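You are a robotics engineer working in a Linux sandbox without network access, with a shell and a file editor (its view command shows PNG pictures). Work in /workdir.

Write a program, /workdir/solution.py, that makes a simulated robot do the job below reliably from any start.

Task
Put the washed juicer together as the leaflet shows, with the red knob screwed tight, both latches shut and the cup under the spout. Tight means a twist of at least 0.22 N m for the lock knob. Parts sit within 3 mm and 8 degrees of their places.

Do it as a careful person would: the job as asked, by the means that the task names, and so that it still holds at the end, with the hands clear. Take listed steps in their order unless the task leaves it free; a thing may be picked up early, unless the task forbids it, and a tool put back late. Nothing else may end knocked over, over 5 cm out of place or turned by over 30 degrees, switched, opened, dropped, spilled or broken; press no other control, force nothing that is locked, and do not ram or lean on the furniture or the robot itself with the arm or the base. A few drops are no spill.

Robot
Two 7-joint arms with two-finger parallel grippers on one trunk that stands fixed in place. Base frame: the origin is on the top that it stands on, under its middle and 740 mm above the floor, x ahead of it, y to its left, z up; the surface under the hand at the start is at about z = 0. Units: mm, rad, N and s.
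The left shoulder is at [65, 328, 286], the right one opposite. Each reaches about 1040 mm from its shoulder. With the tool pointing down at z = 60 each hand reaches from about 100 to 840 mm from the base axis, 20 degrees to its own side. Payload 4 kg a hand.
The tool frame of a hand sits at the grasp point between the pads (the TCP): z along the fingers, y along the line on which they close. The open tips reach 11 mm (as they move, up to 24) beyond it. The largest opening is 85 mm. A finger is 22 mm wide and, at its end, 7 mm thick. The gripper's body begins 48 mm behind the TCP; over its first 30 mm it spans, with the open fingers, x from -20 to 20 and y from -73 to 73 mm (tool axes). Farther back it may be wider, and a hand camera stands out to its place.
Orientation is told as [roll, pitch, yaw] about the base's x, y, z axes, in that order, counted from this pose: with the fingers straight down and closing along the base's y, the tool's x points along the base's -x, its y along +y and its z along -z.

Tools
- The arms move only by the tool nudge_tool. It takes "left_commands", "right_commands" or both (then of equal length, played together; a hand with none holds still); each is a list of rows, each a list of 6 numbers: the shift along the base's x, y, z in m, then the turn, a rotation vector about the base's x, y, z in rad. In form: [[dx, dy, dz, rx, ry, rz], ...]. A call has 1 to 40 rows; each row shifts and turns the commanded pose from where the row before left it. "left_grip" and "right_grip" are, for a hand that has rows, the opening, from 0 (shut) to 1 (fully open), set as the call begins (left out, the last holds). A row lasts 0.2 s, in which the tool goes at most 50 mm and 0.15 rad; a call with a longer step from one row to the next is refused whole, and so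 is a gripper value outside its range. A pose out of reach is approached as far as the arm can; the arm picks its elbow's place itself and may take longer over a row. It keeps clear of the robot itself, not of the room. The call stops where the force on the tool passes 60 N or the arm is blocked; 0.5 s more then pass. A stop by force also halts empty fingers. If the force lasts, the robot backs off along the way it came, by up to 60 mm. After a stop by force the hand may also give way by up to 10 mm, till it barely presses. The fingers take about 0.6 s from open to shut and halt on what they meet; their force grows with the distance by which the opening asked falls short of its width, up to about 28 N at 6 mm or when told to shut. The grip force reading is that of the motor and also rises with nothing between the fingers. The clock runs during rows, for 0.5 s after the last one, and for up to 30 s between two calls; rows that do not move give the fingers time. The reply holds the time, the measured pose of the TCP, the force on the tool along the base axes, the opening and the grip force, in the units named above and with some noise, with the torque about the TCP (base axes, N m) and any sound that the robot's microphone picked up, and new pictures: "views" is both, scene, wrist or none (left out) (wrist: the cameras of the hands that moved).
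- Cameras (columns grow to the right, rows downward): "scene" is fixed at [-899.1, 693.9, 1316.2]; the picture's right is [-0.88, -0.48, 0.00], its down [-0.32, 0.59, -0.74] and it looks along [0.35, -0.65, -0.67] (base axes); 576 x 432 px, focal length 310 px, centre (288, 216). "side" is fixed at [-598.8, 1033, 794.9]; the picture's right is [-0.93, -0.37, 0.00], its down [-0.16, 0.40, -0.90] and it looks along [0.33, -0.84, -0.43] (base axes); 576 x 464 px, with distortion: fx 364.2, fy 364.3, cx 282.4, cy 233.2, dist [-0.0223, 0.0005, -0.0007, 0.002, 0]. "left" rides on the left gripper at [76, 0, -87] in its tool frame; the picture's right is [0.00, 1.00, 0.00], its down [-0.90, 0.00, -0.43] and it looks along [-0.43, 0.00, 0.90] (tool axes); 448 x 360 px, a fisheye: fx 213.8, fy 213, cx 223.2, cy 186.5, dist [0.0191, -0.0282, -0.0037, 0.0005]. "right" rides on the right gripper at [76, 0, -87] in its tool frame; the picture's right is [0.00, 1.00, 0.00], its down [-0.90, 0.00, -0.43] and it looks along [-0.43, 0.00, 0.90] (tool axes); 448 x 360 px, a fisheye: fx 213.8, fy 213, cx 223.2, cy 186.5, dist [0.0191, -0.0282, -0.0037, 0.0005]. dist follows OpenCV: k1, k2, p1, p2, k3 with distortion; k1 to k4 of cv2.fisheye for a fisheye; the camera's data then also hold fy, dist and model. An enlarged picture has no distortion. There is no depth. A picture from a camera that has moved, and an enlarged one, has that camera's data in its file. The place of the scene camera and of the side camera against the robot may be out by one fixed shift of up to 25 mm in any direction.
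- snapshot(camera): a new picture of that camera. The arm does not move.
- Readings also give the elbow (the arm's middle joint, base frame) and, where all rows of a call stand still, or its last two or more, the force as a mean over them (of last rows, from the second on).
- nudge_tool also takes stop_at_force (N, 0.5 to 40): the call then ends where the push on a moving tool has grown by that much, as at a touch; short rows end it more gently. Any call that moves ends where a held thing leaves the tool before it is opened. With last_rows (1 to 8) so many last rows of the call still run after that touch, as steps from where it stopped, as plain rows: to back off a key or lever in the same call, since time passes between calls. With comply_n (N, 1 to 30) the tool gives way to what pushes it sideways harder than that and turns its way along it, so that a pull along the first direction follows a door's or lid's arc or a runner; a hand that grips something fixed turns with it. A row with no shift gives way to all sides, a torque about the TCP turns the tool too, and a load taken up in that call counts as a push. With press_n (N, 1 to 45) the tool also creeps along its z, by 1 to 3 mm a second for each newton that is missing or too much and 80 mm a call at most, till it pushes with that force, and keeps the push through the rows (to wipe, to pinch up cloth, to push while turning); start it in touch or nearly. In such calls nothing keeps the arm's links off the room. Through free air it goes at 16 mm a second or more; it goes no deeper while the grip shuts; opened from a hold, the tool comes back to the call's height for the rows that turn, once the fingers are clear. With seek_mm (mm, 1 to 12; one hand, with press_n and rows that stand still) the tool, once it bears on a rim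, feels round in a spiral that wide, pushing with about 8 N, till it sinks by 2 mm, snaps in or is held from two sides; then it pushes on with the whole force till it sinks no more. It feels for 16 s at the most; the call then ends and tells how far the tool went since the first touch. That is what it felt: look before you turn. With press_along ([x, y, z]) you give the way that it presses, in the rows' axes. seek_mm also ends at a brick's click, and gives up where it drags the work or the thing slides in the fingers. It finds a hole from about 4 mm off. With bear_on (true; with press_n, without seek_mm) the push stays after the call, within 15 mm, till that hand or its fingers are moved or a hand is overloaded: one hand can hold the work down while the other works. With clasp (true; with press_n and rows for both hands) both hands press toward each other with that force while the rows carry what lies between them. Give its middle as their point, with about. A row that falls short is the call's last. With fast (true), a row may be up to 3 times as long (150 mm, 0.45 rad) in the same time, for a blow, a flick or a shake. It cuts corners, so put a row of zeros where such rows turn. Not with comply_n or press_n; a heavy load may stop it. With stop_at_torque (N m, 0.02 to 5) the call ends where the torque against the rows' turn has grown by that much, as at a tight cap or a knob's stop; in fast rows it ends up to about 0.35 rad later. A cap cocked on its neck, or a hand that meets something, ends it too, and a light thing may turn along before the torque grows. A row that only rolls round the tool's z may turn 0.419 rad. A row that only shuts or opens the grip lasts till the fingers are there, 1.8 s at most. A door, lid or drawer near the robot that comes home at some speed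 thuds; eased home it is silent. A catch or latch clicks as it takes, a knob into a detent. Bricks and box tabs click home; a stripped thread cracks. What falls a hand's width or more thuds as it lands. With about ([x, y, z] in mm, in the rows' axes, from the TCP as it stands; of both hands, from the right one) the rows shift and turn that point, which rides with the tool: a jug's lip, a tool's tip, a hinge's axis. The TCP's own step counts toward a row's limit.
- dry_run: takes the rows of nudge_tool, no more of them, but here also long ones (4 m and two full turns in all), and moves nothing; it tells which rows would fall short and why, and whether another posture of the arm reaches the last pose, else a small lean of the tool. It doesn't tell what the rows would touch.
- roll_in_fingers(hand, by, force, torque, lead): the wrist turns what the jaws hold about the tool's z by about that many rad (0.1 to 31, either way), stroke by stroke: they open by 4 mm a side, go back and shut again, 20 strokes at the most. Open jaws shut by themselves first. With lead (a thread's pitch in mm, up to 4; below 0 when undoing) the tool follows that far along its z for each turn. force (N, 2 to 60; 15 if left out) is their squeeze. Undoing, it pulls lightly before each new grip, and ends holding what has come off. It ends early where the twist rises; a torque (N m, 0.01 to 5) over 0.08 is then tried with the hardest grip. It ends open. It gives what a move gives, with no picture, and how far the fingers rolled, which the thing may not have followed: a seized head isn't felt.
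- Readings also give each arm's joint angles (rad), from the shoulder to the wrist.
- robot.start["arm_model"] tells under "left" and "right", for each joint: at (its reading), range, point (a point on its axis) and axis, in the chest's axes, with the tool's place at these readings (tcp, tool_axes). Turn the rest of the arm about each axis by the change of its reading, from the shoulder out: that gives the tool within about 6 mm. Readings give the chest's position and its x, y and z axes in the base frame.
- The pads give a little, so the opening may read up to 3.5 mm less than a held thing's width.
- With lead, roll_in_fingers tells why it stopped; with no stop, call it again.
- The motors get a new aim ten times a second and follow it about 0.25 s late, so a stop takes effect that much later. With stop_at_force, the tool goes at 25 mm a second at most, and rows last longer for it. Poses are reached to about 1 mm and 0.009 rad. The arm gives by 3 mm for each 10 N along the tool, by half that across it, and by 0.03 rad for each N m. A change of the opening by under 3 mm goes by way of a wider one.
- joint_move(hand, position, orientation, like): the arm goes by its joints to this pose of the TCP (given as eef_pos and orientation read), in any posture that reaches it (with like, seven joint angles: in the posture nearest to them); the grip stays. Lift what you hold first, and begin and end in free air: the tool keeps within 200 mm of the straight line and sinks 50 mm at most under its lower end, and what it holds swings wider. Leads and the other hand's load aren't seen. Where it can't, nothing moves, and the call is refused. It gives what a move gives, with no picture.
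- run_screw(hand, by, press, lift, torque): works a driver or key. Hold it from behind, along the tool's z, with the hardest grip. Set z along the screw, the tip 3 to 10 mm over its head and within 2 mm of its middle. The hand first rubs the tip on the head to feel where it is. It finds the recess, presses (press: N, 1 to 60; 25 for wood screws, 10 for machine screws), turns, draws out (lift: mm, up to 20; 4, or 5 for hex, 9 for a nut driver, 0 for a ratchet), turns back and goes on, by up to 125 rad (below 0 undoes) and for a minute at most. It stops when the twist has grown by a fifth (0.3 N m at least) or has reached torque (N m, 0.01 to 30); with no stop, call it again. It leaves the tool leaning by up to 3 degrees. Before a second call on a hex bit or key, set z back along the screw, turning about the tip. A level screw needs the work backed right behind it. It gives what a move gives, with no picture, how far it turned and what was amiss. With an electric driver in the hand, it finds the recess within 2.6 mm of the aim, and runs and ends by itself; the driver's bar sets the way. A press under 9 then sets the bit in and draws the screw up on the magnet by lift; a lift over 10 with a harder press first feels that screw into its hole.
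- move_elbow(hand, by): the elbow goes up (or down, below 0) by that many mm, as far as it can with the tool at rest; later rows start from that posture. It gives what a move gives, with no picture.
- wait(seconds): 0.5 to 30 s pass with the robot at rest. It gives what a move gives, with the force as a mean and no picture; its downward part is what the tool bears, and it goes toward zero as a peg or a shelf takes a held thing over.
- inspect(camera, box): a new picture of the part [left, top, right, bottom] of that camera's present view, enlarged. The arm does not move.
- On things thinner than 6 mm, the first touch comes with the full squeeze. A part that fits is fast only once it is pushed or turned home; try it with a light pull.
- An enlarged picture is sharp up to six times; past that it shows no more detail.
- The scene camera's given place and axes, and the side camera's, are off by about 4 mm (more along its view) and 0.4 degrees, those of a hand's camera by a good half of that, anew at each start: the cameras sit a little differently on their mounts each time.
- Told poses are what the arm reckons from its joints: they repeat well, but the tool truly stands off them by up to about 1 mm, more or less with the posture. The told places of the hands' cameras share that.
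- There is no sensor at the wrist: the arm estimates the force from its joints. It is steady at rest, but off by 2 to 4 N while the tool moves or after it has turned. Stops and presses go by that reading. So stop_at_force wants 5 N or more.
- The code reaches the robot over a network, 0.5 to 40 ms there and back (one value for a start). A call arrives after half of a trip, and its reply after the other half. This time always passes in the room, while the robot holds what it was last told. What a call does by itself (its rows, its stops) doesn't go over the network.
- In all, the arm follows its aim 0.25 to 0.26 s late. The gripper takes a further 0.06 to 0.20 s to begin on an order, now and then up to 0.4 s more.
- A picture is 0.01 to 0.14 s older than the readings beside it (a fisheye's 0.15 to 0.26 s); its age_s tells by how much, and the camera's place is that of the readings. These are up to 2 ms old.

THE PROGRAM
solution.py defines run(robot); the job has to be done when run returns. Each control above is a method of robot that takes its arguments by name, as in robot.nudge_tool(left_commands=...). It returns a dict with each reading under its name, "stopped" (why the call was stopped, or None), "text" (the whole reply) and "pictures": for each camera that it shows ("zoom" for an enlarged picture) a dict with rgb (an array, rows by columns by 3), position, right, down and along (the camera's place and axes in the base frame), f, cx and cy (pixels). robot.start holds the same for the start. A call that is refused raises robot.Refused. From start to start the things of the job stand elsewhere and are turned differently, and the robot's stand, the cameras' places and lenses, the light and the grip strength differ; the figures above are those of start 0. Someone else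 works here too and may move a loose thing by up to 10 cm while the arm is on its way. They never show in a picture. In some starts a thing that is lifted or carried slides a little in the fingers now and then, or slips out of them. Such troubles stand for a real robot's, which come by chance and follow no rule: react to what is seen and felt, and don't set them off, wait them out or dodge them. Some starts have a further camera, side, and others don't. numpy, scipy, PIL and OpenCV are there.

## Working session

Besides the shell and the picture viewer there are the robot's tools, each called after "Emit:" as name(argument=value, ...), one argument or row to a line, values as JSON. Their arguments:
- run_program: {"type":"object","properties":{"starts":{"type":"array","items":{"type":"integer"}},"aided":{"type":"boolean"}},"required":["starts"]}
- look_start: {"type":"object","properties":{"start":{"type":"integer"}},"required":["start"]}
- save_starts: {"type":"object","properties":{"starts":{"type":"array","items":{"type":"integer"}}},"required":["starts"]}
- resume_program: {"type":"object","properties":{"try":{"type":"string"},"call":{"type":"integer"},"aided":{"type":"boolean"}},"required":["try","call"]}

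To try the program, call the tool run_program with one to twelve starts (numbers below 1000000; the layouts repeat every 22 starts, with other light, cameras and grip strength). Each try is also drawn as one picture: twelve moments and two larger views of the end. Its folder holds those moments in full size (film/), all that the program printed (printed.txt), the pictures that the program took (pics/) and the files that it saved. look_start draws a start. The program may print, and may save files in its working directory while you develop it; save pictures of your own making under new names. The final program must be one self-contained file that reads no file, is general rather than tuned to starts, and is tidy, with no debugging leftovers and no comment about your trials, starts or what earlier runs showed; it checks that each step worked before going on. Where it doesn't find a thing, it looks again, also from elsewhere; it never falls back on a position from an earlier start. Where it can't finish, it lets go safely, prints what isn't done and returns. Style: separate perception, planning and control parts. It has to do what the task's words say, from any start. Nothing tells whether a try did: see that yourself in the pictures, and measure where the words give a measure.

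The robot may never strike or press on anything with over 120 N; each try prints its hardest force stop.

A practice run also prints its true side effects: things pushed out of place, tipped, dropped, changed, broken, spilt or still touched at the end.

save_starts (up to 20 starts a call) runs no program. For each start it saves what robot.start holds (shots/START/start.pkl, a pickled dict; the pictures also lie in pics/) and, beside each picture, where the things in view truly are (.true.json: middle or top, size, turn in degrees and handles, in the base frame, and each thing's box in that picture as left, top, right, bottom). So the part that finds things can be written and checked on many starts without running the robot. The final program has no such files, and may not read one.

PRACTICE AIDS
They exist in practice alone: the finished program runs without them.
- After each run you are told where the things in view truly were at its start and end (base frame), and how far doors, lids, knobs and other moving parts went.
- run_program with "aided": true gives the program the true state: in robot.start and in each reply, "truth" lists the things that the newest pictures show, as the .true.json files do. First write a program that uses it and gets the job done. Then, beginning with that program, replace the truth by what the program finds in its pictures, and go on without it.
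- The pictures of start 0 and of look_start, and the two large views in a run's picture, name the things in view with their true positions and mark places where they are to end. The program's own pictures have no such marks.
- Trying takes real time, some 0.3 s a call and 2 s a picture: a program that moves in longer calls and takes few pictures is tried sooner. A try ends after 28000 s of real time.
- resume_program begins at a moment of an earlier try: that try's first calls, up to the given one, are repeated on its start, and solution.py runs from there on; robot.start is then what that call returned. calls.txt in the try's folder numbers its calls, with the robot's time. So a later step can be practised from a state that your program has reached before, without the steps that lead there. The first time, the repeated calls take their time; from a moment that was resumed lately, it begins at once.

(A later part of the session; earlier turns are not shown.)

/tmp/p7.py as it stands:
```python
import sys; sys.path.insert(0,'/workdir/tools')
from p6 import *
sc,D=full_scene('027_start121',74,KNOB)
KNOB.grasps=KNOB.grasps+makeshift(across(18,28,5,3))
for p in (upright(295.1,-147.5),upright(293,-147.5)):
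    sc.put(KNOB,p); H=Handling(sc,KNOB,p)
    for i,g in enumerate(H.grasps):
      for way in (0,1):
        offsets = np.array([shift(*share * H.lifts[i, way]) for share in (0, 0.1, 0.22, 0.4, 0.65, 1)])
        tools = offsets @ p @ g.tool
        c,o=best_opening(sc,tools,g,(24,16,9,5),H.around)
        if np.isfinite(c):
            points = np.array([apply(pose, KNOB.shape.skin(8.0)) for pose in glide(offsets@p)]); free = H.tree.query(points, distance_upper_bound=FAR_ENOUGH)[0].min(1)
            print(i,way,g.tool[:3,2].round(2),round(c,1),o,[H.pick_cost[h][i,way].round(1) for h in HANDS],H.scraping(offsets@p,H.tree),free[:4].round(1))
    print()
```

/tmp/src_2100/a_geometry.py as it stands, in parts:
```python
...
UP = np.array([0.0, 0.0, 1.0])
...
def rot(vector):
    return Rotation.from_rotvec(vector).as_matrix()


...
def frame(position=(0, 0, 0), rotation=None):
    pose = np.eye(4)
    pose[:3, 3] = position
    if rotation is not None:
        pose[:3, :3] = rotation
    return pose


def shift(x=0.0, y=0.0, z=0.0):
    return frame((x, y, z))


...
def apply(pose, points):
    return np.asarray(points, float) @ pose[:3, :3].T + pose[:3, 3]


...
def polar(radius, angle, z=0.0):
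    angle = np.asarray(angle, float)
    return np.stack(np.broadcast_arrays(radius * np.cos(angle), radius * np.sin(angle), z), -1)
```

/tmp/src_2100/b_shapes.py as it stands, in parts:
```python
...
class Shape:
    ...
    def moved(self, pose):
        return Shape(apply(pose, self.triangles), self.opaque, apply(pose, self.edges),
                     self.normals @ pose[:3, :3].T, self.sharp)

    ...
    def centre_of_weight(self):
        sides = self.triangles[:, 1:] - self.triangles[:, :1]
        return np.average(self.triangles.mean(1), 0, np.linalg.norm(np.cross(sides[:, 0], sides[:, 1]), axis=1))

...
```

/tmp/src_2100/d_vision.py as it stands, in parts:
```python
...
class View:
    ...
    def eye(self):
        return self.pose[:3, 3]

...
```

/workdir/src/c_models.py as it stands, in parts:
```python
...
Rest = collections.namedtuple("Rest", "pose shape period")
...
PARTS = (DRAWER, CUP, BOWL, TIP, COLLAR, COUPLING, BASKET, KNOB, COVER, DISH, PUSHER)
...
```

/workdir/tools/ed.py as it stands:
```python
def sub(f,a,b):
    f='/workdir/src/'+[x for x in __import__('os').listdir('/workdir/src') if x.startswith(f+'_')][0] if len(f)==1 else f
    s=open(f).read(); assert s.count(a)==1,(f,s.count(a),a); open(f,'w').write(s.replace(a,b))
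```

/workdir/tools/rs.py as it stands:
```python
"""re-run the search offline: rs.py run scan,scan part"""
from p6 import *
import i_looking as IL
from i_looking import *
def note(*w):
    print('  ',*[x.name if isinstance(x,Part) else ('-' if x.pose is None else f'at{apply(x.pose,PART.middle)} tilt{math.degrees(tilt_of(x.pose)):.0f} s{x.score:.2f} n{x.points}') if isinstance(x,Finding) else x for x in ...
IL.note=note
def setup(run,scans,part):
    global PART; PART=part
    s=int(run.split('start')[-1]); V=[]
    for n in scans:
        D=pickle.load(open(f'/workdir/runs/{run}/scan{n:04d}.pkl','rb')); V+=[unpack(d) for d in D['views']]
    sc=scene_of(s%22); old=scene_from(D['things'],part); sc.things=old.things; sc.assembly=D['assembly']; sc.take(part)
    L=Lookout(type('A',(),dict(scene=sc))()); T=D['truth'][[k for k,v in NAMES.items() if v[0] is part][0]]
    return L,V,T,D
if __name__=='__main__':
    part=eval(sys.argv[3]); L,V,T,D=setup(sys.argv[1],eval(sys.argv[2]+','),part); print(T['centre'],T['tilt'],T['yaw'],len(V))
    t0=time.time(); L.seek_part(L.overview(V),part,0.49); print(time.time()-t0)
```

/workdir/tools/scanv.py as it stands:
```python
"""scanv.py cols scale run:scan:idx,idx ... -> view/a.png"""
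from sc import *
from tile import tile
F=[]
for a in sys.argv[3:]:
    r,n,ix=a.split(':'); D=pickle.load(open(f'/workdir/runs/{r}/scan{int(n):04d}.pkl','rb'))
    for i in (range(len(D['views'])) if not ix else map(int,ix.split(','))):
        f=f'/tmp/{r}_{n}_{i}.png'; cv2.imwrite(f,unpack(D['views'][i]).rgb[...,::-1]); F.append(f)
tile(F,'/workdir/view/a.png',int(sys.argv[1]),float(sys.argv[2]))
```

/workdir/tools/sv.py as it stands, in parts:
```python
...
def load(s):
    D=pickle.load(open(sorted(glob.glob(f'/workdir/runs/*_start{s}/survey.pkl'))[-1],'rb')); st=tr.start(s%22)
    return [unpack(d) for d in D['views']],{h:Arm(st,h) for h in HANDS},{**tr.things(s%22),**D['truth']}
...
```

```bash
cd /workdir; cat src/e_search.py
```

```text
from d_vision import *

# ======================================================================================
# Perception, part 2: finding a shape near where it is expected
# ======================================================================================


def grid(counts):
    return np.stack(np.meshgrid(*(np.arange(-n, n + 1) for n in counts), indexing="ij"), -1).astype(float)


def likely_poses(views, shape, pose, span, swing, others, about, keep=3):
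    """The poses that suit the views best, within `span` mm and `swing` rad in the x-y plane of `about`."""
    traces = [t for t in (Trace(v, shape, pose, others, 5.0, 90) for v in views) if len(t)]
    if not traces:
        return []
    held = inverse(about) @ pose
    lever = max(np.linalg.norm(apply(held, t.points)[:, :2], axis=1).mean() for t in traces)
    pixel = min(t.view.scale(apply(pose, t.points.mean(0))) for t in traces)

    def poses(moves):
        out = np.tile(np.eye(4), (len(moves), 1, 1))
        out[:, :3, :3], out[:, :2, 3] = axis_turns(2, moves[:, 2] / lever), moves[:, :2]
        return about @ out @ held

    def merit(moves, step):
        chunks = np.array_split(moves, len(moves) // 400 + 1)
        return np.concatenate([sum(t.response(poses(chunk), round(0.45 * step / pixel, 1)).sum(-1) for t in traces)
                               for chunk in chunks])

    step = max(span / 7, swing * lever / 10, 3 * pixel)
    moves = grid([math.ceil(span / step)] * 2 + [math.ceil(swing * lever / step)]) * step
    merits = merit(moves.reshape(-1, 3), step).reshape(moves.shape[:-1])
    peaks = merits == ndimage.maximum_filter(merits, 3)
    best = moves[peaks][np.argsort(-merits[peaks])[:keep]]
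    while step > 3 * pixel:
        step /= 2
        around = grid((2, 2, 2 if swing else 0)).reshape(-1, 3) * step
        best = [move + around[merit(move + around, step).argmax()] for move in best]
    return list(poses(np.array(best)))


Finding = collections.namedtuple("Finding", "pose score points")
CERTAIN, SURE, LIKELY, DOUBTFUL, FAINT = 0.85, 0.7, 0.52, 0.4, 0.3
STANDING = (5, 5, 0.7, 0.004, 0.004, 0.1)
LYING = (5, 5, 1.0, 0.025, 0.025, 0.1)
HANGING = (2, 2, 0.8, 0.08, 0.02, 0.03)
IN_FINGERS = (2.5, 2.5, 0.6, 0.02, 0.03, 0.08)
TWISTED = (2.0, 1.0, 1.5, 0.03, 0.04, 0.06)


def locate(views, shape, pose, span, swing, loose, others=None, about=None, enough=SURE):
    """The best fit of the shape around `pose`; see `likely_poses` and `fit`."""
    about = pose if about is None else about
    best = Finding(pose, 0.0, 0)
    for start in likely_poses(views, shape, pose, span, swing, others, about):
        if best.score < enough and (not best.points or gap(start, best.pose)[0] > 1.0):
            found = fit(views, shape, start, loose, others, about=start @ inverse(pose) @ about)
            best = max(best, Finding(found, *agreement(views, shape, found, others)), key=lambda finding: finding.score)
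    return best


# ======================================================================================
# Perception, part 3: finding things anywhere on the table
# ======================================================================================

CELL = 2.5
LEVEL = 8.0


def level_edges(view, known):
    """The view's edges as they would run on a level plane, times their weight, and that weight."""
    field = view.field(0)
    angle = np.arctan2(field[..., 1], field[..., 0]) / 2
    u, v = ((np.indices(view.size[::-1])[::-1] - view.centre[:, None, None]) / view.f).astype(np.float32)
    axes = view.pose[:3, :3].astype(np.float32)
    across = np.dstack([np.cos(angle), np.sin(angle), -u * np.cos(angle) - v * np.sin(angle)]) @ axes[:2].T
    doubled = 2 * np.arctan2(across[..., 1], across[..., 0])
    steepness = -(axes[2, 0] * u + axes[2, 1] * v + axes[2, 2]) / np.sqrt(1 + u * u + v * v)
    weight = np.clip(steepness - 0.3, 0, 1) ** 2 * (1 - cv2.dilate(view.covered(np.concatenate([known, view.blockers])), None, iterations=3))
    blur = CELL * view.f / view.eye[2]
    strength = np.hypot(field[..., 0], field[..., 1]) * weight * math.sqrt(1 + blur * blur / 2.5)
    return cv2.GaussianBlur(np.dstack([strength * np.cos(doubled), strength * np.sin(doubled), weight]), (0, 0), blur)


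@functools.lru_cache(maxsize=None)
def top_edges(shape):
    """Points on the edges that show from above, and the way that each runs."""
    corners = shape.triangles.reshape(-1, 3)
    reach = np.abs(corners[:, :2]).max() * 1.4
    above = View(dict(rgb=np.zeros((200, 200, 3), np.uint8), f=100 * 1500 / reach, cx=100, cy=100,
                      position=(0, 0, 1500), right=(1, 0, 0), down=(0, -1, 0), along=(0, 0, -1)))
    trace = Trace(above, shape, np.eye(4), step=0.5, most=5000)
    keep = np.flatnonzero(np.abs(trace.along[:, 2]) < 0.85)
    keep = keep[np.linspace(0, len(keep) - 1, 110).astype(int)]
    return trace.points[keep], np.arctan2(trace.along[keep, 1], trace.along[keep, 0])


class Overview:
    """The edges of many views, laid on level planes over a patch of the table, with known things left out."""

    def __init__(self, views, low, high, known):
        self.views, self.low = views, np.array(low, float)
        self.count = np.ceil((np.array(high) - low) / CELL).astype(int)
        self.layers = [(view, level_edges(view, known)) for view in views]
        self._levels = {}

    def level(self, number):
        """The two halves of the edge field on one level, each indexed by x and y."""
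        if number not in self._levels:
            plane = np.array([[0, CELL, self.low[0]], [CELL, 0, self.low[1]], [0, 0, number * LEVEL], [0, 0, 1]])
            total = np.zeros((*self.count, 3), np.float32)
            for view, layer in self.layers:
                lens = np.array([[view.f, 0, view.centre[0]], [0, view.f, view.centre[1]], [0, 0, 1]])
                total += cv2.warpPerspective(layer, lens @ inverse(view.pose)[:3] @ plane, tuple(self.count[::-1]),
                                             flags=cv2.INTER_LINEAR | cv2.WARP_INVERSE_MAP)
            self._levels[number] = np.moveaxis(total[..., :2] / (total[..., 2:] + 0.05), -1, 0).astype(np.float16, order="C")
        return self._levels[number].astype(np.float32)

    def candidates(self, shape, period, most, yaws=None):
        """The upright poses at which the shape's edges are borne out best."""
        points, headings = top_edges(shape)
        lever = np.linalg.norm(points[:, :2], axis=1).mean()
        stride = 2 if lever > 55 else 1
        if yaws is None:
            yaws = np.linspace(0, period, math.ceil(period * lever / (1.6 * CELL * stride)) or 1, endpoint=False)
        pad = int(np.linalg.norm(points[:, :2], axis=1).max() / CELL / stride) + 2
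        numbers = np.round(points[:, 2] / LEVEL).astype(int)
        numbers = np.where(numbers > 18, numbers // 4 * 4 + 1, numbers)
        fields = {n: [np.pad(cv2.blur(plane, (stride * 2 - 1,) * 2)[::stride, ::stride], pad) for plane in self.level(n)]
                  for n in set(numbers)}
        rows, columns = -(-self.count // stride)
        best, best_yaw = np.full((rows, columns), -np.inf, np.float32), np.zeros((rows, columns), np.float32)
        for yaw in yaws:
            total = np.zeros_like(best)
            cells = np.round(apply(turn(z=yaw), points)[:, :2] / CELL / stride).astype(int) + pad
            for (i, j), number, heading in zip(cells, numbers, 2 * (headings + yaw)):
                for plane, share in zip(fields[number], (-math.cos(heading), -math.sin(heading))):
                    cv2.scaleAdd(plane[i:i + rows, j:j + columns], share, total, total)
            best_yaw[total > best] = yaw
            best = np.maximum(best, total)
        peaks = np.argwhere(best == ndimage.maximum_filter(best, int(lever / CELL / stride) + 3))
        peaks = peaks[np.argsort(-best[tuple(peaks.T)])[:most]]
        return np.array([upright(*(self.low + peak * CELL * stride), 0, best_yaw[tuple(peak)]) for peak in peaks])

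    def clutter(self, known):
        """Points on low things that no known footprint accounts for."""
        busy = (cv2.blur((np.hypot(*self.level(1)) > 0.75).astype(np.float32), (5, 5)) > 0.35).astype(np.uint8)
        explained = np.zeros_like(busy)
        for outline in known:
            cv2.fillConvexPoly(explained, ((outline - self.low) / CELL).astype(np.int32)[..., ::-1].copy(), 1)
        busy[cv2.dilate(explained, None, iterations=9) > 0] = 0
        spots = self.low + 2 * CELL * np.argwhere(busy[::2, ::2])
        return np.concatenate([ring(spots, z) for z in (4, 14, 24)])


def unlikeness(seen, tint):
    """0 to 1: how far a colour is from the tint, which may show paler or deeper."""
    off = np.linalg.norm(seen - np.outer(np.linspace(0.7, 2.7, 21), tint), axis=1).min()
    return 1 - math.exp(-(off / 0.11) ** 2)


def locate_resting(view, part, pose, span, others):
    """The best fit of a part that may have slid and turned on the table."""
    turns = bool(part.period) or math.sin(tilt_of(pose)) > 0.3
    swing = min(span * 1.3 / part.radius, 0.3) if turns else 0
    loose = np.multiply(STANDING if is_upright(pose) else LYING, (1, 1, 1, 1, 1, turns))
    return locate([view], part.shape, pose, span, swing, loose, others, shift(*apply(pose, part.middle)[:2]))


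def tinted(view, part, found):
    """The finding, with a lower score if its colour is wrong or its badge looks no greener than the rest."""
    body = None if part.tint is None else view.tint(part.shape.solid(found.pose))
    if body is None:
        return found
    unlike = unlikeness(body, part.tint)
    if part.badge is not None and unit(view.eye - found.pose[:3, 3]) @ found.pose[:3, 2] > 0.3:
        badge = view.tint(part.badge.solid(found.pose))
        unlike = max(unlike, 0.5 if badge is None else min(1 - (body[0] - badge[0]) / 0.03, 1))
    return found._replace(score=found.score * (1 - 0.5 * unlike))


def dented(view, part, found):
    """The finding, with a lower score if a hole that faces the camera is not dark, or a shallow dent is."""
    for spot, dark in part.dents:
        facing = found.pose[:3, 2] * np.sign(spot[2] - part.middle[2])
        if unit(view.eye - apply(found.pose, spot)) @ facing > 0.5:
            rings = view.project(apply(found.pose, [spot + polar(radius, ALL_ROUND) for radius in (2.5, 7.5)]))
            inner, outer = np.median(lookup(view.tone, rings), axis=(1, 2))
            if (inner < 0.88 * outer) != dark:
                return found._replace(score=found.score * 0.7)
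    return found


def evidence(found):
    """How many more points speak for a finding than against it."""
    return (2 * found.score - 1) * found.points


def keyed(view, part, pose, others):
    """The pose, turned about the part's axis to where the view bears out its key."""
    if part.key is None or not is_upright(pose):
        return pose
    poses = [pose @ turn(z=angle) for angle in np.linspace(-part.period / 2, part.period / 2, 21)]
    best = max(poses, key=lambda option: Trace(view, part.key, option, others, 2.0).response(option, 1.0).sum())
    return fit([view], part.key, best, (0, 0, 0, 0, 0, 0.05), others, (3, 2))


def recognise(views, part, start, others):
    """Fits the part around `start` in each view by itself, as cameras may disagree, and pools what they tell."""
    middle = apply(start, part.middle)
    views = [view for view in views if view.inside(view.project(middle), -0.3 * part.radius / view.scale(middle))]
    findings = [tinted(view, part, locate_resting(view, part, start, 9, others)) for view in views]
    skin = part.shape.skin(8.0)
    samples = [apply(f.pose, skin[::len(skin) // 80 + 1]) for f in findings]
    shown = [(view.inside(view.project(spots)) & ~view.hidden(spots, others)).mean() for view, spots in zip(views, samples)]
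    weights = [f.score ** 3 * f.points * share ** 3 for f, share in zip(findings, shown)]
    points = sum(f.points for f in findings)
    if not sum(weights):
        return Finding(start, 0.0, points)
    x, y, change, score = np.average([(*f.pose[:2, 3], yaw_of(f.pose @ inverse(start)), f.score) for f in findings], 0, weights)
    trust = points / (points + 6) * min(0.5 + sum(shown), 1)
    return Finding(frame((x, y, start[2, 3]), rot(UP * change) @ start[:3, :3]), score * trust, points)


def scrutinise(views, part, pose, others):
    """The best fit of a part that lies near `pose` in an unknown way, from close views of its sides."""
    def weighed(start):
        found = recognise(views, part, start, others)
        each = [dented(view, part, tinted(view, part, locate_resting(view, part, found.pose, 3, others))) for view in views]
        return sum(map(evidence, each)), found

    def best_of(options):
        return max(options, key=lambda option: option[0])

    middle = apply(pose, part.middle)[:2]
    patch = Overview(views, middle - part.radius - 40, middle + part.radius + 40, others)
    starts = [pose] + [start @ rest.pose for rest in part.rests for start in patch.candidates(rest.shape, rest.period, 2)]
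    best = best_of(map(weighed, starts))
    return best_of([best] + [weighed(best[1].pose @ twin) for twin in part.twins])[1]


def footprint(shape, pose):
    return cv2.convexHull(apply(pose, shape.triangles.reshape(-1, 3))[:, :2].astype(np.float32))


def search(overview, part, rest, things, plausible, yaws=None, is_fixture=lambda found: False):
    """The likeliest place of the part in that rest among the known things.

    `plausible` rates poses from 0 to 1; `is_fixture` tells findings that are something else.
    """
    solids = np.concatenate([shape.solid(pose) for shape, pose in things])
    taken = [footprint(shape, pose) for shape, pose in things if shape not in (LATCH, MOTOR.shape, MAST)]
    best, tries = Finding(None, LIKELY - 0.03, 0), max(6, round(750 / part.radius))
    starts = overview.candidates(rest.shape, rest.period, 80, yaws) @ rest.pose
    for start in sorted(starts, key=lambda pose: plausible(pose) < 0.82):
        middle = apply(start, part.middle)
        vacant = all(cv2.pointPolygonTest(outline, middle[:2].tolist(), True) < -10 for outline in taken)
        if tries and vacant and best.score < min(SURE, plausible(start)):
            near = np.linalg.norm(solids[:, 0, :2] - middle[:2], axis=1) < part.radius + 330
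            found = max((recognise(overview.views, part, pose, solids[near]) for pose in part.look_alikes(start)),
                        key=lambda finding: finding.score)
            if found.score * plausible(start) > best.score + 0.03 and not is_fixture(found):
                best = found._replace(score=found.score * plausible(start))
            tries -= 1
    return best


def locate_held(view, part, pose, tool):
    """The best fit of a part in the fingers, where it may have slid, swung or twisted; a wide swing needs good evidence."""
    pads = tool @ turn(x=math.pi / 2)
    unmoved = fit([view], part.shape, pose, IN_FINGERS, reaches=(12, 8, 5, 3, 2, 1.5), about=pads)
    best = Finding(unmoved, *agreement([view], part.shape, unmoved))
    for span, swing, about, loose in ((5, 0.1, pads, IN_FINGERS), (3, 0.14, tool, TWISTED), (16, 0.55, pads, IN_FINGERS)):
        if best.score < CERTAIN:
            start = best.pose if best.score > DOUBTFUL and about is tool else pose
            again = locate([view], part.shape, start, span, swing, loose, about=about, enough=CERTAIN)
            best = again if again.score > best.score + 0.03 + 0.3 * gap(again.pose, best.pose)[1] else best
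    return best


def locate_hanging(view, seat, others):
    """The best fit of the spout tip, which may have rolled on the spout and slid along it."""
    best = Finding(seat, 0.0, 0)
    for short, roll in itertools.product((0, 7, 14), (0, -0.12, 0.12)):
        if best.score < CERTAIN:
            about = seat @ shift(*TIP.middle + (short, 0, 0)) @ turn(x=roll)
            found = locate([view], TIP.shape, about @ shift(*-TIP.middle), 3, 0, HANGING, others, about, CERTAIN)
            best = found if found.score > best.score + 0.04 else best
    return best


def locate_seated(views, part, seat, others):
    """The best fit of a part at its seat, or short of it on the way in; the last view is the closest."""
    if part is CUP:
        return locate_resting(views[-1], part, seat, 6, others)
    if part is TIP:
        return locate_hanging(views[-1], seat, others)
    loose = (*part.play, 0.03, 0.03, 0.04 if part.period else 0)
    way_out = np.eye(3)[part.play.argmax()] * (-1 if part is DRAWER else 1)
    best = Finding(seat, 0.0, 0)
    for short in (0, 4, 8, 13, 19):
        if best.score < CERTAIN:
            pose = fit(views, part.shape, seat @ shift(*short * way_out), loose, others, (7, 4, 2.5, 1.5))
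            found = Finding(pose, *agreement(views, part.shape, pose, others))
            best = found if found.score > best.score + 0.04 else best
    return best
```

```bash
cd /workdir/tools; export OMP_NUM_THREADS=1 OPENBLAS_NUM_THREADS=1; python3 - <<'E'
import pickle
for r,n in(('032_start138',75),('032_start141',81)):
    D=pickle.load(open(f'/workdir/runs/{r}/scan{n:04d}.pkl','rb')); print(D['truth']['pulp drawer'], D['truth']['juicer motor unit'])
E
timeout 100 python3 scanv.py 4 0.7 032_start138:75: 032_start141:81:; sed -n 1,289p ../src/c_models.py | grep -n "DRAWER" | cut -c1-200
```

```text
{'name': 'pulp drawer', 'centre': [207.0, -743.0, 49.0], 'size': [80.0, 90.0, 78.0], 'yaw': -160.0, 'tilt': 90, 'foot_top_z': [0.0, 98.0], 'handles': [[242.0, -740.0, 57.0]], 'call': 75} {'name': 'juicer motor unit', 'centre': [365.0, -400.0, 72.0], 'size': [230.0, 231.0, 144.0], 'yaw': -91.0, 'tilt': 0, 'foot_top_z': [0.0, 144.0], 'call': 75}
{'name': 'pulp drawer', 'centre': [221.0, -395.0, 41.0], 'size': [80.0, 90.0, 78.0], 'yaw': 111.0, 'tilt': 90, 'foot_top_z': [-19.0, 101.0], 'handles': [[221.0, -370.0, 16.0]], 'call': 81} {'name': 'juicer motor unit', 'centre': [315.0, -179.0, 72.0], 'size': [230.0, 231.0, 144.0], 'yaw': -93.0, 'tilt': 0, 'foot_top_z': [0.0, 144.0], 'call': 81}
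230:DRAWER = Part("pulp drawer", drawer_shape(),
276:PARTS = (DRAWER, CUP, BOWL, TIP, COLLAR, COUPLING, BASKET, KNOB, COVER, DISH, PUSHER)
```

View /workdir/view/a.png

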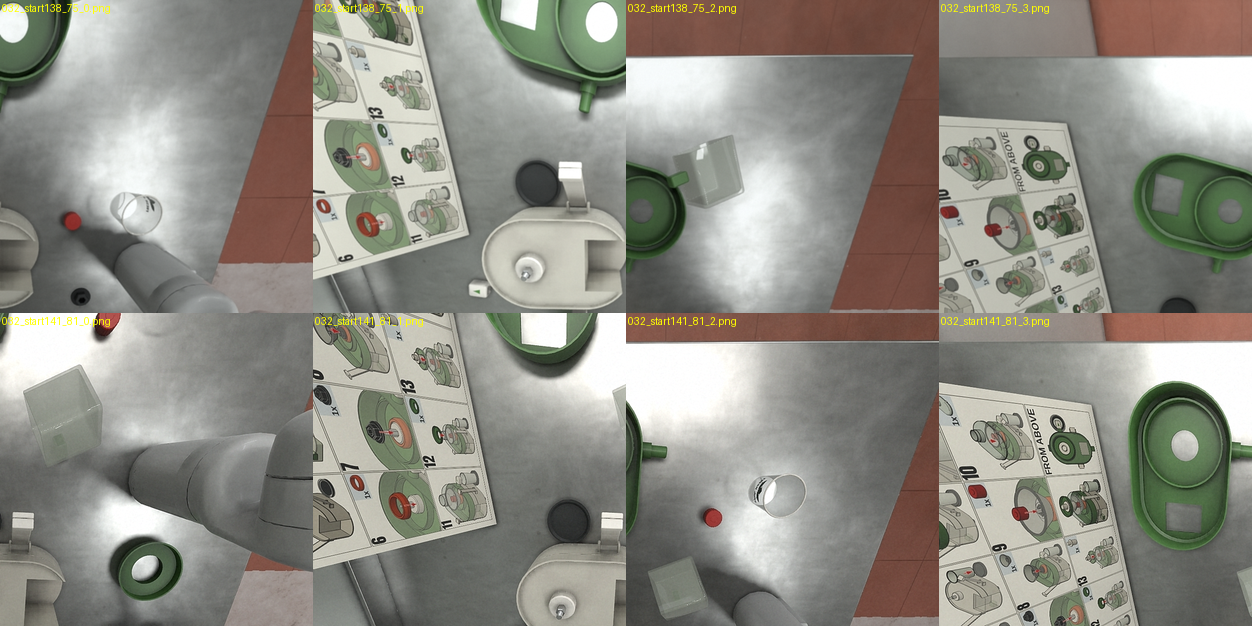

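```bash
cd /workdir; cat src/c_models.py
```

```text
from b_shapes import *

# ======================================================================================
# Models: the gripper, the fixed surroundings and the parts of the juicer
# ======================================================================================

FULL_OPENING = 85.0
PAD_HALF_WIDTH = 11.0


def finger_reach(opening):
    """How far the fingertips stand beyond the TCP."""
    return math.sqrt(57.15 ** 2 - (opening / 2 - 5.5) ** 2) - 32.6


@functools.lru_cache(maxsize=None)
def hand_boxes(opening):
    """The half of the hand on the tool's +y side, as poses and half sizes of boxes."""
    half, tip = opening / 2, finger_reach(opening)
    elbow = (55 + 7 * min(opening / 40, 1), -67 - 24 * opening / FULL_OPENING)

    def block(x, y, z):
        return shift(*np.mean([x, y, z], 1)), np.ptp([x, y, z], axis=1) / 2

    def link(a, b, half_width, half_thickness):
        along = np.subtract(b, a)
        pose = shift(0, *np.add(a, b) / 2) @ turn(x=-math.atan2(*along))
        return pose, (half_width, half_thickness, np.linalg.norm(along) / 2 + half_thickness / 2)

    boxes = [block((-11, 11), (half, half + 7), (tip - 38, tip)),
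             block((-7.5, 7.5), (half + 7, half + 13), (tip - 42, tip - 6.5)),
             link((half + 6, tip - 43), (half + 27, tip - 50), 14, 6),
             link((13, -81), (half + 7.6, tip - 46), 19, 6.5),
             link((half + 25.5, tip - 50), elbow, 13.5, 7),
             link((30, -100), elbow, 13, 9),
             block((-17, 17), (0, 30), (-70, -49)),
             block((-30, 30), (0, 42), (-100, -70)),
             block((-40, 40), (0, 42), (-135, -100)),
             block((-55, -30), (0, 16), (-126, -85)),
             block((35, 102), (0, 17), (-135, -83)),
             block((30, 86), (0, 47), (-180, -131)),
             block((-46, 46), (0, 46), (-355, -131))]
    return np.array([pose for pose, _ in boxes]), np.array([size for _, size in boxes], float)


@functools.lru_cache(maxsize=None)
def hand_shape(opening, boxes=None, margin=0.0):
    """The hand in the tool's frame, or only so many of its boxes from the fingertips on."""
    mirror = np.diag([1.0, -1, 1, 1])
    return functools.reduce(Shape.__add__, (Shape.box(*np.outer(size + margin, (-1, 1))).moved(side @ pose @ side)
                                            for pose, size in list(zip(*hand_boxes(opening)))[:boxes]
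                                            for side in (np.eye(4), mirror)))


MAST = (Shape.lathe([(51, 0), (51, 62)]) + Shape.box((-110, 72), (-28, 28), (60, 107))
        + Shape.lathe([(19, 100), (19, 800)]))
ARM_FOOT = Shape.lathe([(48, 0), (48, 200), (62, 250), (62, 345)]) + Shape.box((-72, 0), (-38, 38), (0, 95))
TABLE_FRONT = -110.0

Grasp = collections.namedtuple("Grasp", "tool width spare cost fits", defaults=[True])
LEANS = np.radians([0, 10, -10, 20, -20, 30, -30, 42, -42])
ALL_ROUND = np.radians(np.arange(0, 360, 15))


def pinches(centre, closing, width, bite, floor, spare=26.0, cost=0.0, leans=LEANS, along=-UP):
    """Grasps that close on `centre`, with the tips up to `bite` beyond it and never below `floor`.

    The part's own shape lets the fingers open by `spare` more than its `width`.
    """
    out = []
    for side, lean in itertools.product((1, -1), leans):
        lean *= side
        aside = np.clip(lean * 17, -6, 6) if centre[2] - floor < bite + 4 else 0.0
        depth = min(bite, (centre[2] - floor - (PAD_HALF_WIDTH - abs(aside)) * abs(math.sin(lean))) / math.cos(lean))
        tool = tool_frame(centre, along, side * np.asarray(closing, float)) @ turn(y=lean)
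        tool = tool @ shift(aside, 0, depth - finger_reach(width))
        out.append(Grasp(tool, width, min(spare, FULL_OPENING - width), cost + (lean / 0.45) ** 2))
    return out


def across(height, width, bite, floor, angles=ALL_ROUND[:12], **more):
    """Grasps across the axis of a part that stands on it."""
    return [g for a in angles for g in pinches((0, 0, height), polar(1, a), width, bite, floor, **more)]


def makeshift(grasps):
    """The grasps, marked as good for moving the part on the table but not for fitting it."""
    return [grasp._replace(fits=False) for grasp in grasps]


def waist(height, width, bite, angles=ALL_ROUND[:12]):
    """Ways to pinch a round part across its axis, each as a centre, a closing line, a width and a bite."""
    return [((0, 0, height), polar(1, a), width, bite) for a in angles]


Rest = collections.namedtuple("Rest", "pose shape period")


def rests_of(shape, period):
    """The ways in which a shape can stay on the table: upright, and as it lies once it has tipped over."""
    weight, rests = shape.centre_of_weight(), [Rest(np.eye(4), shape, period)]
    for quarter in range(1 if period < math.pi else 4):
        tilts = rot(np.outer(np.radians(np.arange(200)), polar(1, (quarter + 1) * math.pi / 2)))
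        height = ((weight - shape.triangles.reshape(-1, 3)) @ tilts[:, 2].T).max(0)
        for k in range(40, 170 if quarter else 181):
            if height[k] == height[k - 15:k + 16].min() < min(height[k - 15:k].max(), height[k:k + 16].max()) - 0.5:
                pose = frame(UP * height[k], tilts[k]) @ shift(*-weight)
                rests.append(Rest(pose, shape.moved(pose), period if k == 180 else 2 * math.pi))
    return rests


GREY, GREEN, RED, ORANGE = (0.005, 0.02), (-0.11, 0.15), (0.33, 0.02), (0.32, 0.1)


class Part:
    """A loose part. Its origin is at the middle of its foot; `seat` is its place in the frame of its `mate`.

    period: the turn after which it fits again, 0 for a round part
    hover, mouth: from how high it comes to its seat, and how far from home it begins to fit closely
    thread: how far it goes in by screwing
    play: how far it may stay out of its seat along x, y and z if it is not home
    within: the distance and the angle from its seat up to which it is taken to be home
    push: the force that presses it home
    squeeze: by how much the fingers close past its width
    waists: where it can be pinched when it has fallen over (see `waist`)
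    twins: turns about its middle after which it looks nearly the same
    key: the few edges that tell how it is turned, if it looks round otherwise (see `Shape.showing`)
    tint, badge: its colour (see View.tint), and the shape of a green mark on its top
    dents: spots on its foot or its top, each with whether it is a hole that looks dark
    """

    def __init__(self, name, shape, grasps=(), mate=None, seat=(0, 0, 0), period=2 * math.pi, hover=0.0, mouth=0.0,
                 thread=0.0, play=(0.8, 0.8, 5), within=(2.7, 0.1), push=12.0, squeeze=FULL_OPENING, waists=(), twins=(),
                 key=None, tint=GREY, badge=None, dents=()):
        self.name, self.shape, self.grasps, self.mate = name, shape, list(grasps), mate
        self.seat, self.period, self.hover, self.mouth, self.thread = shift(*seat), period, hover, mouth, thread
        self.play, self.within, self.push, self.squeeze = np.array(play, float), within, push, squeeze
        self.tint, self.badge, self.dents = tint, badge, dents
        corners = shape.triangles.reshape(-1, 3)
        self.middle = (corners.min(0) + corners.max(0)) / 2
        self.radius = np.linalg.norm(corners - self.middle, axis=1).max()
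        self.height = corners[:, 2].max()
        self.box = self.middle + CUBE_CORNERS * (corners.max(0) - self.middle)
        self.waists, self.rests, self.key = waists, rests_of(shape, period), key and shape.showing(key)
        self.twins = [shift(*self.middle) @ twin @ shift(*-self.middle) for twin in twins]

    def look_alikes(self, pose):
        """The pose and those of its twins that stand upright or rest likewise."""
        return [pose] + [other for other in (pose @ twin for twin in self.twins)
                         if is_upright(other) or np.allclose(other[2], pose[2], atol=0.1)]

    def turns(self):
        """The turns about its axis that leave it looking the same."""
        return np.arange(0, 2 * math.pi - 0.01, self.period) if self.period else ALL_ROUND


def motor_shape():
    def wall(radius):
        corner = polar(radius, np.linspace(-math.acos(42 / radius), 0, 9))[:, :2] - (0, 80)
        return np.vstack([corner, stadium(radius, 80)[:SIDES // 2 + 1], corner[::-1] * (-1, 1)])

    deck = Shape.prism(np.vstack([wall(69.5), [(-42, -80), (42, -80)]]), 9, 95).showing(
        lambda x, y, z: (np.abs(x) < 42.1) & (y < -79))
    shaft = Shape.loft([ring(hexagon(12), 112), ring(hexagon(12), 128.4), ring(hexagon(9.6), 130)])
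    return (deck + Shape.prism(np.vstack([wall(72), wall(69.5)[::-1]]), 5, 100).showing(lambda x, y, z: z > 6)
            + Shape.lathe([(72, 5), (72, 9)], 80).showing(lambda x, y, z: (z < 6) | ((np.abs(x) < 42) & (y < 0)))
            + Shape.lathe([(20, 94), (20, 112.7), (18, 114.7)]) + shaft + Shape.lathe([(3.9, 125), (3.9, 143), (2.9, 144)])
            + Shape.lathe([(36, 0), (36, 11), (33, 11), (33, 8)]).moved(shift(COASTER))
            + Shape.box((-88, 88), (-87, -49), (43, 57)).plain() + Shape.box((-14, 14), (60, 79), (28, 52)).plain())


def bowl_shape():
    wall = Shape.lathe([(68, 0), (68, 8), (72, 8), (72, 45), (69.8, 45), (69.8, 6.3), (65, 6.3), (65, 0)], 80, hollow=True)
    well = Shape.lathe([(58.7, 0), (58.7, 20.5), (56, 20.5), (56, 3), (20.9, 3), (20.9, 0)], hollow=True)
    spout = Shape.lathe([(11, 71), (11, 84.5), (8, 84.5), (8, 107), (7, 108)]).moved(shift(z=20) @ turn(y=math.pi / 2))
    return (wall.showing(lambda x, y, z: (z > 7) | (np.hypot(x, y - np.clip(y, -80, 0)) > 66))
            + well.showing(lambda x, y, z: (z > 2) | (np.hypot(x, y) < 30))
            + Shape.box((-30, 30), (-131.8, -85), (2.9, 3)).showing(lambda x, y, z: z > 2.95)
            + spout.showing(lambda x, y, z: x > 72) + Shape.lathe([(66, 0.5), (66, 1.5)], 80).plain())


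def cover_shape():
    dome = [(54.5 + 17.5 * math.cos(a), 15 + 24.5 * math.sin(a)) for a in np.linspace(0, 1.5, 7)]
    chute = Shape.lathe([(29.1, 32), (29.1, 64), (26.5, 64), (26.5, 80), (23.4, 80), (23.4, 32)], hollow=True, clear=True)
    lug = Shape.box((69.3, 80), (-80, -56), (6, 15.5))
    return (Shape.lathe([(67, 0), (67, 5.9), (71.9, 6)] + dome, 80, clear=True, smooth=True)
            + chute.showing(lambda x, y, z: (z > 33) | (np.hypot(x, y) < 25)) + lug + lug.moved(shift(-149.3)))


def cup_shape():
    rim = [(28.35 + 1.17 * math.cos(a), 79.5 + 1.17 * math.sin(a)) for a in np.linspace(-1.57, 4.19, 12)]
    floor = Shape.lathe([(23, 2.9), (23, 3)], clear=True).showing(lambda x, y, z: z > 2.95)
    return Shape.lathe([(23.1, 0), (28.5, 79)], clear=True, smooth=True) + floor + Shape.lathe(rim, hollow=True, smooth=True)


def drawer_shape():
    outer, inner = rounded(39.45, 31.7, 4.6), rounded(36.95, 29.2, 2.1)
    return (Shape.loft([ring(outer, 1.9), ring(outer, 78.3), ring(inner, 78.3), ring(inner, 3)], clear=True)
            + Shape.prism(inner, 0, 1.9, clear=True).plain() + Shape.pebble((0, -44.2, 48.4), (23.3, 26.4, 15.8), 2.5))


def coupling_shape():
    flange, outer, top, hole = stadium(19.6), *(hexagon(flats, SIDES) for flats in (24.2, 21.6, 13))
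    return Shape.loft([ring(flange, 0), ring(flange, 4), ring(outer, 4), ring(outer, 14.5), ring(top, 16),
                       ring(hole, 16), ring(hole, 0)], hollow=True)


def basket_shape():
    profile = [(31.5, 0), (31.5, 2), (51.4, 34), (54.4, 34), (54.4, 38), (50.4, 38), (50.4, 34), (30, 3), (18.1, 3), (18.1, 12)]
    hole = hexagon(25.5, SIDES)
    return Shape.loft([ring(stadium(r), z) for r, z in profile] + [ring(hole, 12), ring(hole, 0)], hollow=True)


def tip_shape():
    outlet, bore = (Shape.lathe([(radius, -0.01), (radius, 1)]).showing(lambda x, y, z: z < 0) for radius in (4.9, 8.35))
    return (Shape.pebble((0, 0, 12.6), (33, 25, 25.2), 4.3) + ARROW + outlet.moved(shift(7.9))
            + bore.moved(shift(-16.5, 0, 12.6) @ turn(y=math.pi / 2)))


def knob_shape():
    return Shape.lathe([(4.27, 16), (4.27, 1), (5.3, 0), (12.9, 0), (13.9, 1), (13.9, 21), (12.9, 22), (5.1, 22), (5.1, 21.5)])


COASTER = 107.0
HEX = math.pi / 3
X, Y = np.eye(3)[:2]
FLIP = turn(y=math.pi)
ARROW = Shape.prism([(-5, -4.75), (7.9, 0), (-5, 4.75)], 24, 25.21).showing(lambda x, y, z: z > 25)
MOTOR = Part("motor unit", motor_shape())
DRAWER = Part("pulp drawer", drawer_shape(),
              pinches((0, -51, 48), (1, 0, 0), 24, 7, 20, leans=np.radians([20, 30, 42, 55]))
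              + pinches((0, -30.7, 68), (0, 1, 0), 2.5, 10, 57.5, cost=0.2)
              + across(70, 64, 12, 58, angles=[math.pi / 2], cost=0.2)
              + [g for side in (1, -1) for g in pinches((38.5 * side, 0, 68), (1, 0, 0), 2.5, 12, 50, cost=0.4)],
              MOTOR, (0, -112.6, 9.7), hover=100, play=(1.5, 5, 0.5), push=8, tint=GREEN,
              twins=[turn(y=k * math.pi / 2) for k in (1, 2, 3)],
              waists=[((x, 0, 14), Y, 64, 10) for x in (-26, 0, 26)] + [((0, 18, z), X, 79.6, 10) for z in (20, 58)]
              + [((0, -50, 48), X, 24, 8)])
CUP = Part("cup", cup_shape(), across(72, 55.4, 12, 50), MOTOR, (COASTER, 0, 8), period=0, hover=110, mouth=6,
           within=(1.8, 0.1), push=0, squeeze=2.8, waists=waist(30, 49.5, 9) + waist(14, 47.5, 9), tint=None)
BOWL = Part("bowl", bowl_shape(),
            pinches((0, -57.3, 13), (0, 1, 0), 3, 9, 5) + pinches((-70.9, -40, 33), (1, 0, 0), 2.5, 14, 12, 13, cost=1.5),
            MOTOR, (0, 0, 95), hover=65, mouth=21, waists=[((0, -51.4, 1.5), Y, 67, 8)], tint=GREEN)
TIP = Part("spout tip", tip_shape(),
           pinches((0, 0, 12.6), (0, 1, 0), 25, 9, 3) + pinches((0, 0, 12.6), (1, 0, 0), 33, 9, 3, cost=0.2)
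           + makeshift(across(12.6, 37.8, 9, 3, angles=np.radians([34, -34, 46, -46]), cost=3))
           + makeshift(g for x in (6.5, -6.5) for g in pinches((x, 0, 12.6), Y, 25, 9, 3, cost=1.5)),
           BOWL, (101, 0, 7.5), hover=60, mouth=24, within=(3.2, 0.2), badge=ARROW, dents=[((7.9, 0, 0), True)],
           waists=[((0, 0, 12.6), closing, width, 4) for closing, width in ((X, 33), (Y, 25), (UP, 25.2))]
           + [((x, 0, 12.6), closing, 25.1, 4) for x in (11.5, -11.5) for closing in (Y, UP)],
           twins=[turn(z=end) @ turn(x=k * math.pi / 2) for end in (math.pi, 0) for k in range(4) if end or k])
COLLAR = Part("seal collar", Shape.lathe([(28, 0), (28, 9), (25.1, 15), (20.7, 15), (20.7, 1.5), (22.2, 0)], hollow=True),
              across(6, 56, 5, 1.8), MOTOR, (0, 0, 98), period=0, hover=62, mouth=18, waists=waist(4, 56, 4),
              twins=[FLIP], tint=ORANGE)
COUPLING = Part("coupling", coupling_shape(), across(10, 24.2, 5, 5.5, angles=np.arange(3) * HEX),
                MOTOR, (0, 0, 114), period=HEX, hover=45, mouth=16, waists=waist(2, 39.2, 4))
BASKET = Part("basket", basket_shape(), across(8, 36.2, 4, 4.5, spare=5.5, leans=LEANS[:5], cost=-2)
              + makeshift(g for a in ALL_ROUND for g in pinches(polar(50.5, a, 32), polar(1, a, -0.66), 5, 16, 8, cost=4,
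                                                                along=-polar(0.66, a, 1), leans=LEANS[:5])),
              COUPLING, (0, 0, 4), period=HEX, hover=42, mouth=13, push=0, waists=waist(1, 63, 1.5),
              key=lambda x, y, z: np.hypot(x, y) < 16)
KNOB = Part("lock knob", knob_shape(),
            across(13, 28, 9, 3, leans=LEANS[:1]) + makeshift(across(13, 28, 9, 3, leans=LEANS[1:])),
            MOTOR, (0, 0, 130), period=0, hover=42, mouth=7, thread=7.5, push=5, waists=waist(8, 28, 5), twins=[FLIP],
            tint=RED, dents=[((0, 0, 0), True), ((0, 0, 22), False)])
COVER = Part("cover", cover_shape(), across(54, 58.2, 9, 43, angles=np.radians([75, 90, 105])),
             BOWL, (0, 0, 39), hover=42, mouth=8, tint=None)
DISH = Part("feed dish", Shape.lathe([(30.6, 0), (30.6, 11), (52, 14.4), (55.1, 30), (52.5, 30), (49.8, 18),
                                      (27.3, 15.4), (27.3, 0)], hollow=True),
            [g for a in ALL_ROUND for g in pinches(polar(52.7, a, 25), polar(1, a, -0.2), 2.6, 6, 19.5,
                                                   along=-polar(0.2, a, 1), leans=LEANS[:7])],
            COVER, (0, 0, 64), period=0, hover=34, mouth=17, push=0, waists=waist(5, 61.2, 4), tint=GREEN)
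PUSHER = Part("pusher", Shape.lathe([(19.5, 0), (22.1, 3), (22.1, 52), (28.9, 52), (28.9, 56.8), (14, 56.8), (14, 83), (11, 86)]),
              across(71, 28, 10, 59), COVER, (0, 0, 28), period=0, hover=85, mouth=56, push=8,
              waists=waist(32, 44.2, 8) + waist(14, 44.2, 8))
PARTS = (DRAWER, CUP, BOWL, TIP, COLLAR, COUPLING, BASKET, KNOB, COVER, DISH, PUSHER)
LEAFLET = Part("leaflet", Shape.prism([(-96.5, 0), (96.5, 0), (96.5, 265)], -210, 210)
               .moved(frame(rotation=[[0, 0, 1], [1, 0, 0], [0, 1, 0]]))
               .showing(lambda x, y, z: np.abs(z - (y + 96.5) * 265 / 193) < 1), tint=None)

LATCH = (Shape.box((-0.3, 3.3), (-12.6, 12.6), (0, 104)) + Shape.pebble((-2.6, 0, 105.7), (13.2, 26, 9), 1.5)
         + Shape.pebble((7, 0, 107), (8, 26, 6.2), 1.5))
LATCH_HEAD = (10.8, 0, 109)
LATCH_OPEN = math.radians(30)


def latch_pose(side, angle):
    """The latch on the motor unit's +x (side 1) or -x side (side -1), standing off by `angle`."""
    return shift(0, -68, 50) @ turn(z=0 if side > 0 else math.pi) @ shift(83) @ turn(y=angle)
```

```bash
cd /workdir/tools; export OMP_NUM_THREADS=1 OPENBLAS_NUM_THREADS=1; cp -r ../src /tmp/src_2200; python3 - <<'E'
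import sys; sys.path.insert(0,'/workdir/tools')
from ed import sub
sub('c','''    weight, rests = shape.centre_of_weight(), [Rest(np.eye(4), shape, period)]
    for quarter in range(1 if period < math.pi else 4):
        tilts = rot(np.outer(np.radians(np.arange(200)), polar(1, (quarter + 1) * math.pi / 2)))
        height = ((weight - shape.triangles.reshape(-1, 3)) @ tilts[:, 2].T).max(0)
        for k in range(40, 170 if quarter else 181):
            if height[k] == height[k - 15:k + 16].min() < min(height[k - 15:k].max(), height[k:k + 16].max()) - 0.5:
                pose = frame(UP * height[k], tilts[k]) @ shift(*-weight)
                rests.append(Rest(pose, shape.moved(pose), period if k == 180 else 2 * math.pi))
    return rests
''','''    weight, rests = shape.centre_of_weight(), [Rest(np.eye(4), shape, period)]
    angles = np.radians(np.arange(200))
    tracks = [(rot(np.outer(angles, polar(1, (quarter + 1) * math.pi / 2))), range(40, 170 if quarter else 181))
              for quarter in range(1 if period < math.pi else 4)]
    tracks += [(rot((0, side * math.pi / 2, 0)) @ rot(np.outer(side * angles, UP)), range(20, 75)) for side in (1, -1) if period > math.pi]
    for tilts, degrees in tracks:
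        height = ((weight - shape.triangles.reshape(-1, 3)) @ tilts[:, 2].T).max(0)
        for k in degrees:
            if height[k] == height[k - 15:k + 16].min() < min(height[k - 15:k].max(), height[k:k + 16].max()) - 0.5:
                pose = frame(UP * height[k], tilts[k]) @ shift(*-weight)
                rests.append(Rest(pose, shape.moved(pose), period if k == 180 else 2 * math.pi))
    return rests
''')
E
cd ../src; timeout 100 python3 - <<'E'
from c_models import *
np.set_printoptions(precision=2,suppress=True)
for p in PARTS:
    print(p.name,[ (tuple(np.round(r.pose[2,:3],2).tolist()), round(apply(r.pose,p.middle)[2])) for r in p.rests])
E
```

```text
pulp drawer [((0.0, 0.0, 1.0), 39), ((-1.0, 0.0, 0.0), 39), ((-0.0, 0.0, -1.0), 39), ((-0.0, -1.0, 0.0), 45), ((1.0, -0.0, 0.0), 39), ((0.0, 0.84, 0.54), 36), ((0.0, 0.67, -0.74), 42), ((-0.69, 0.72, 0.0), 39), ((0.69, 0.72, 0.0), 39)]
cup [((0.0, 0.0, 1.0), 40), ((-1.0, 0.0, 0.09), 27), ((-0.0, 0.0, -1.0), 40)]
bowl [((0.0, 0.0, 1.0), 22), ((-0.0, 0.0, -1.0), 23), ((-0.92, 0.39, 0.0), 71)]
spout tip [((0.0, 0.0, 1.0), 13), ((-1.0, 0.0, 0.0), 17), ((-0.0, 0.0, -1.0), 13), ((-0.0, -1.0, 0.0), 13), ((1.0, -0.0, 0.0), 17), ((0.0, 1.0, 0.0), 13)]
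seal collar [((0.0, 0.0, 1.0), 8), ((-0.0, 0.0, -1.0), 8)]
coupling [((0.0, 0.0, 1.0), 8), ((-0.0, 0.0, -1.0), 8)]
basket [((0.0, 0.0, 1.0), 19), ((-0.0, 0.0, -1.0), 19)]
lock knob [((0.0, 0.0, 1.0), 11), ((-1.0, 0.0, 0.0), 14), ((-0.0, 0.0, -1.0), 11)]
cover [((0.0, 0.0, 1.0), 40), ((-0.77, 0.0, -0.64), 46), ((-0.0, 0.0, -1.0), 40), ((0.77, -0.0, -0.64), 46), ((0.0, 0.34, -0.94), 33)]
feed dish [((0.0, 0.0, 1.0), 15), ((-0.0, 0.0, -1.0), 15)]
pusher [((0.0, 0.0, 1.0), 43), ((-0.99, 0.0, 0.14), 27), ((-0.0, 0.0, -1.0), 43)]
```

```bash
cd /workdir/tools; export OMP_NUM_THREADS=1 OPENBLAS_NUM_THREADS=1; (timeout 280 python3 rs.py 032_start141 81 DRAWER | cut -c1-150 > /tmp/o1) & timeout 280 python3 rs.py 032_start138 75 DRAWER | cut -c1-150; wait; cat /tmp/o1; cat p6.py p7.py | head -80
```

```text
[207.0, -743.0, 49.0] 90 -160.0 4
   found pulp drawer - 0.0
   found pulp drawer - 1.5707963267948963
   found pulp drawer - 3.141592653589793
   found pulp drawer - 1.5707963267948963
   found pulp drawer at[ 210.59 -743.1    39.45] tilt90 s0.52 n171 1.5707963267948963
   found pulp drawer - 0.9948376736367677
   found pulp drawer - 2.4085543677521746
   found pulp drawer - 1.5707963267948963
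   found pulp drawer - 1.5707963267948963
29.9023118019104
[221.0, -395.0, 41.0] 90 111.0 4
   found pulp drawer - 0.0
   found pulp drawer - 1.5707963267948963
   found pulp drawer - 3.141592653589793
   found pulp drawer at[ 256.45 -558.19   44.55] tilt90 s0.55 n208 1.5707963267948963
   found pulp drawer - 1.5707963267948963
   found pulp drawer - 0.9948376736367677
   found pulp drawer - 2.4085543677521746
   found pulp drawer - 1.5707963267948963
   found pulp drawer at[ 220.74 -395.56   39.1 ] tilt90 s0.54 n403 1.5707963267948963
36.83933711051941
from c1 import *
import time
def full_scene(run,n,upto):
    D=pickle.load(open(f'/workdir/runs/{run}/fits/{n:03d}.pkl','rb')); s=int(run.split('start')[-1]); sc=scene_of(s%22); old=scene_from(D['things'],upto); sc.things=old.things; sc.assembly=old.assembly; return sc,D
if __name__=='__main__':
  sc,D=full_scene('027_start121',74,KNOB); p=upright(295.1,-147.5); sc.put(KNOB,p); print(apply(inverse(sc.pose(MOTOR)),p[:3,3]))
  base=KNOB.grasps
  for tag,g in (('base',[]),('shallow',across(18,28,5,3)),('lean55',across(13,28,9,3,leans=np.radians([55,-55]))),('both',across(16,28,6,3,leans=np.radians([42,-42,55,-55])))):
    KNOB.grasps=base+makeshift(g); t0=time.time(); H=Handling(sc,KNOB,p); P=H.picks(3); m=plan_step(sc,KNOB)
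    print(tag,[(round(c,1),k.hand,k.opening,k.grasp.tool[:3,2].round(2)) for c,k in P],m and (m.pick.hand,m.home,m.pick.grasp.tool[:3,2].round(2)),round(time.time()-t0))
from p6 import *
for s in (0,5,9,21):
    sc=scene_of(s); out=[]; t0=time.time()
    for p in PARTS:
        h,T=plan_viewpoints(sc,p); out.append(f'{p.name[:4]}{h[0]}{len(T)}')
    print(s,out,round(time.time()-t0))
sc=scene_of(0); sc.put(KNOB,sc.pose(DISH)@shift(72)); t0=time.time(); r=plan_clearing(sc,KNOB); print(r and (r[0].name,r[1].place.target[:3,3]),time.time()-t0)
```

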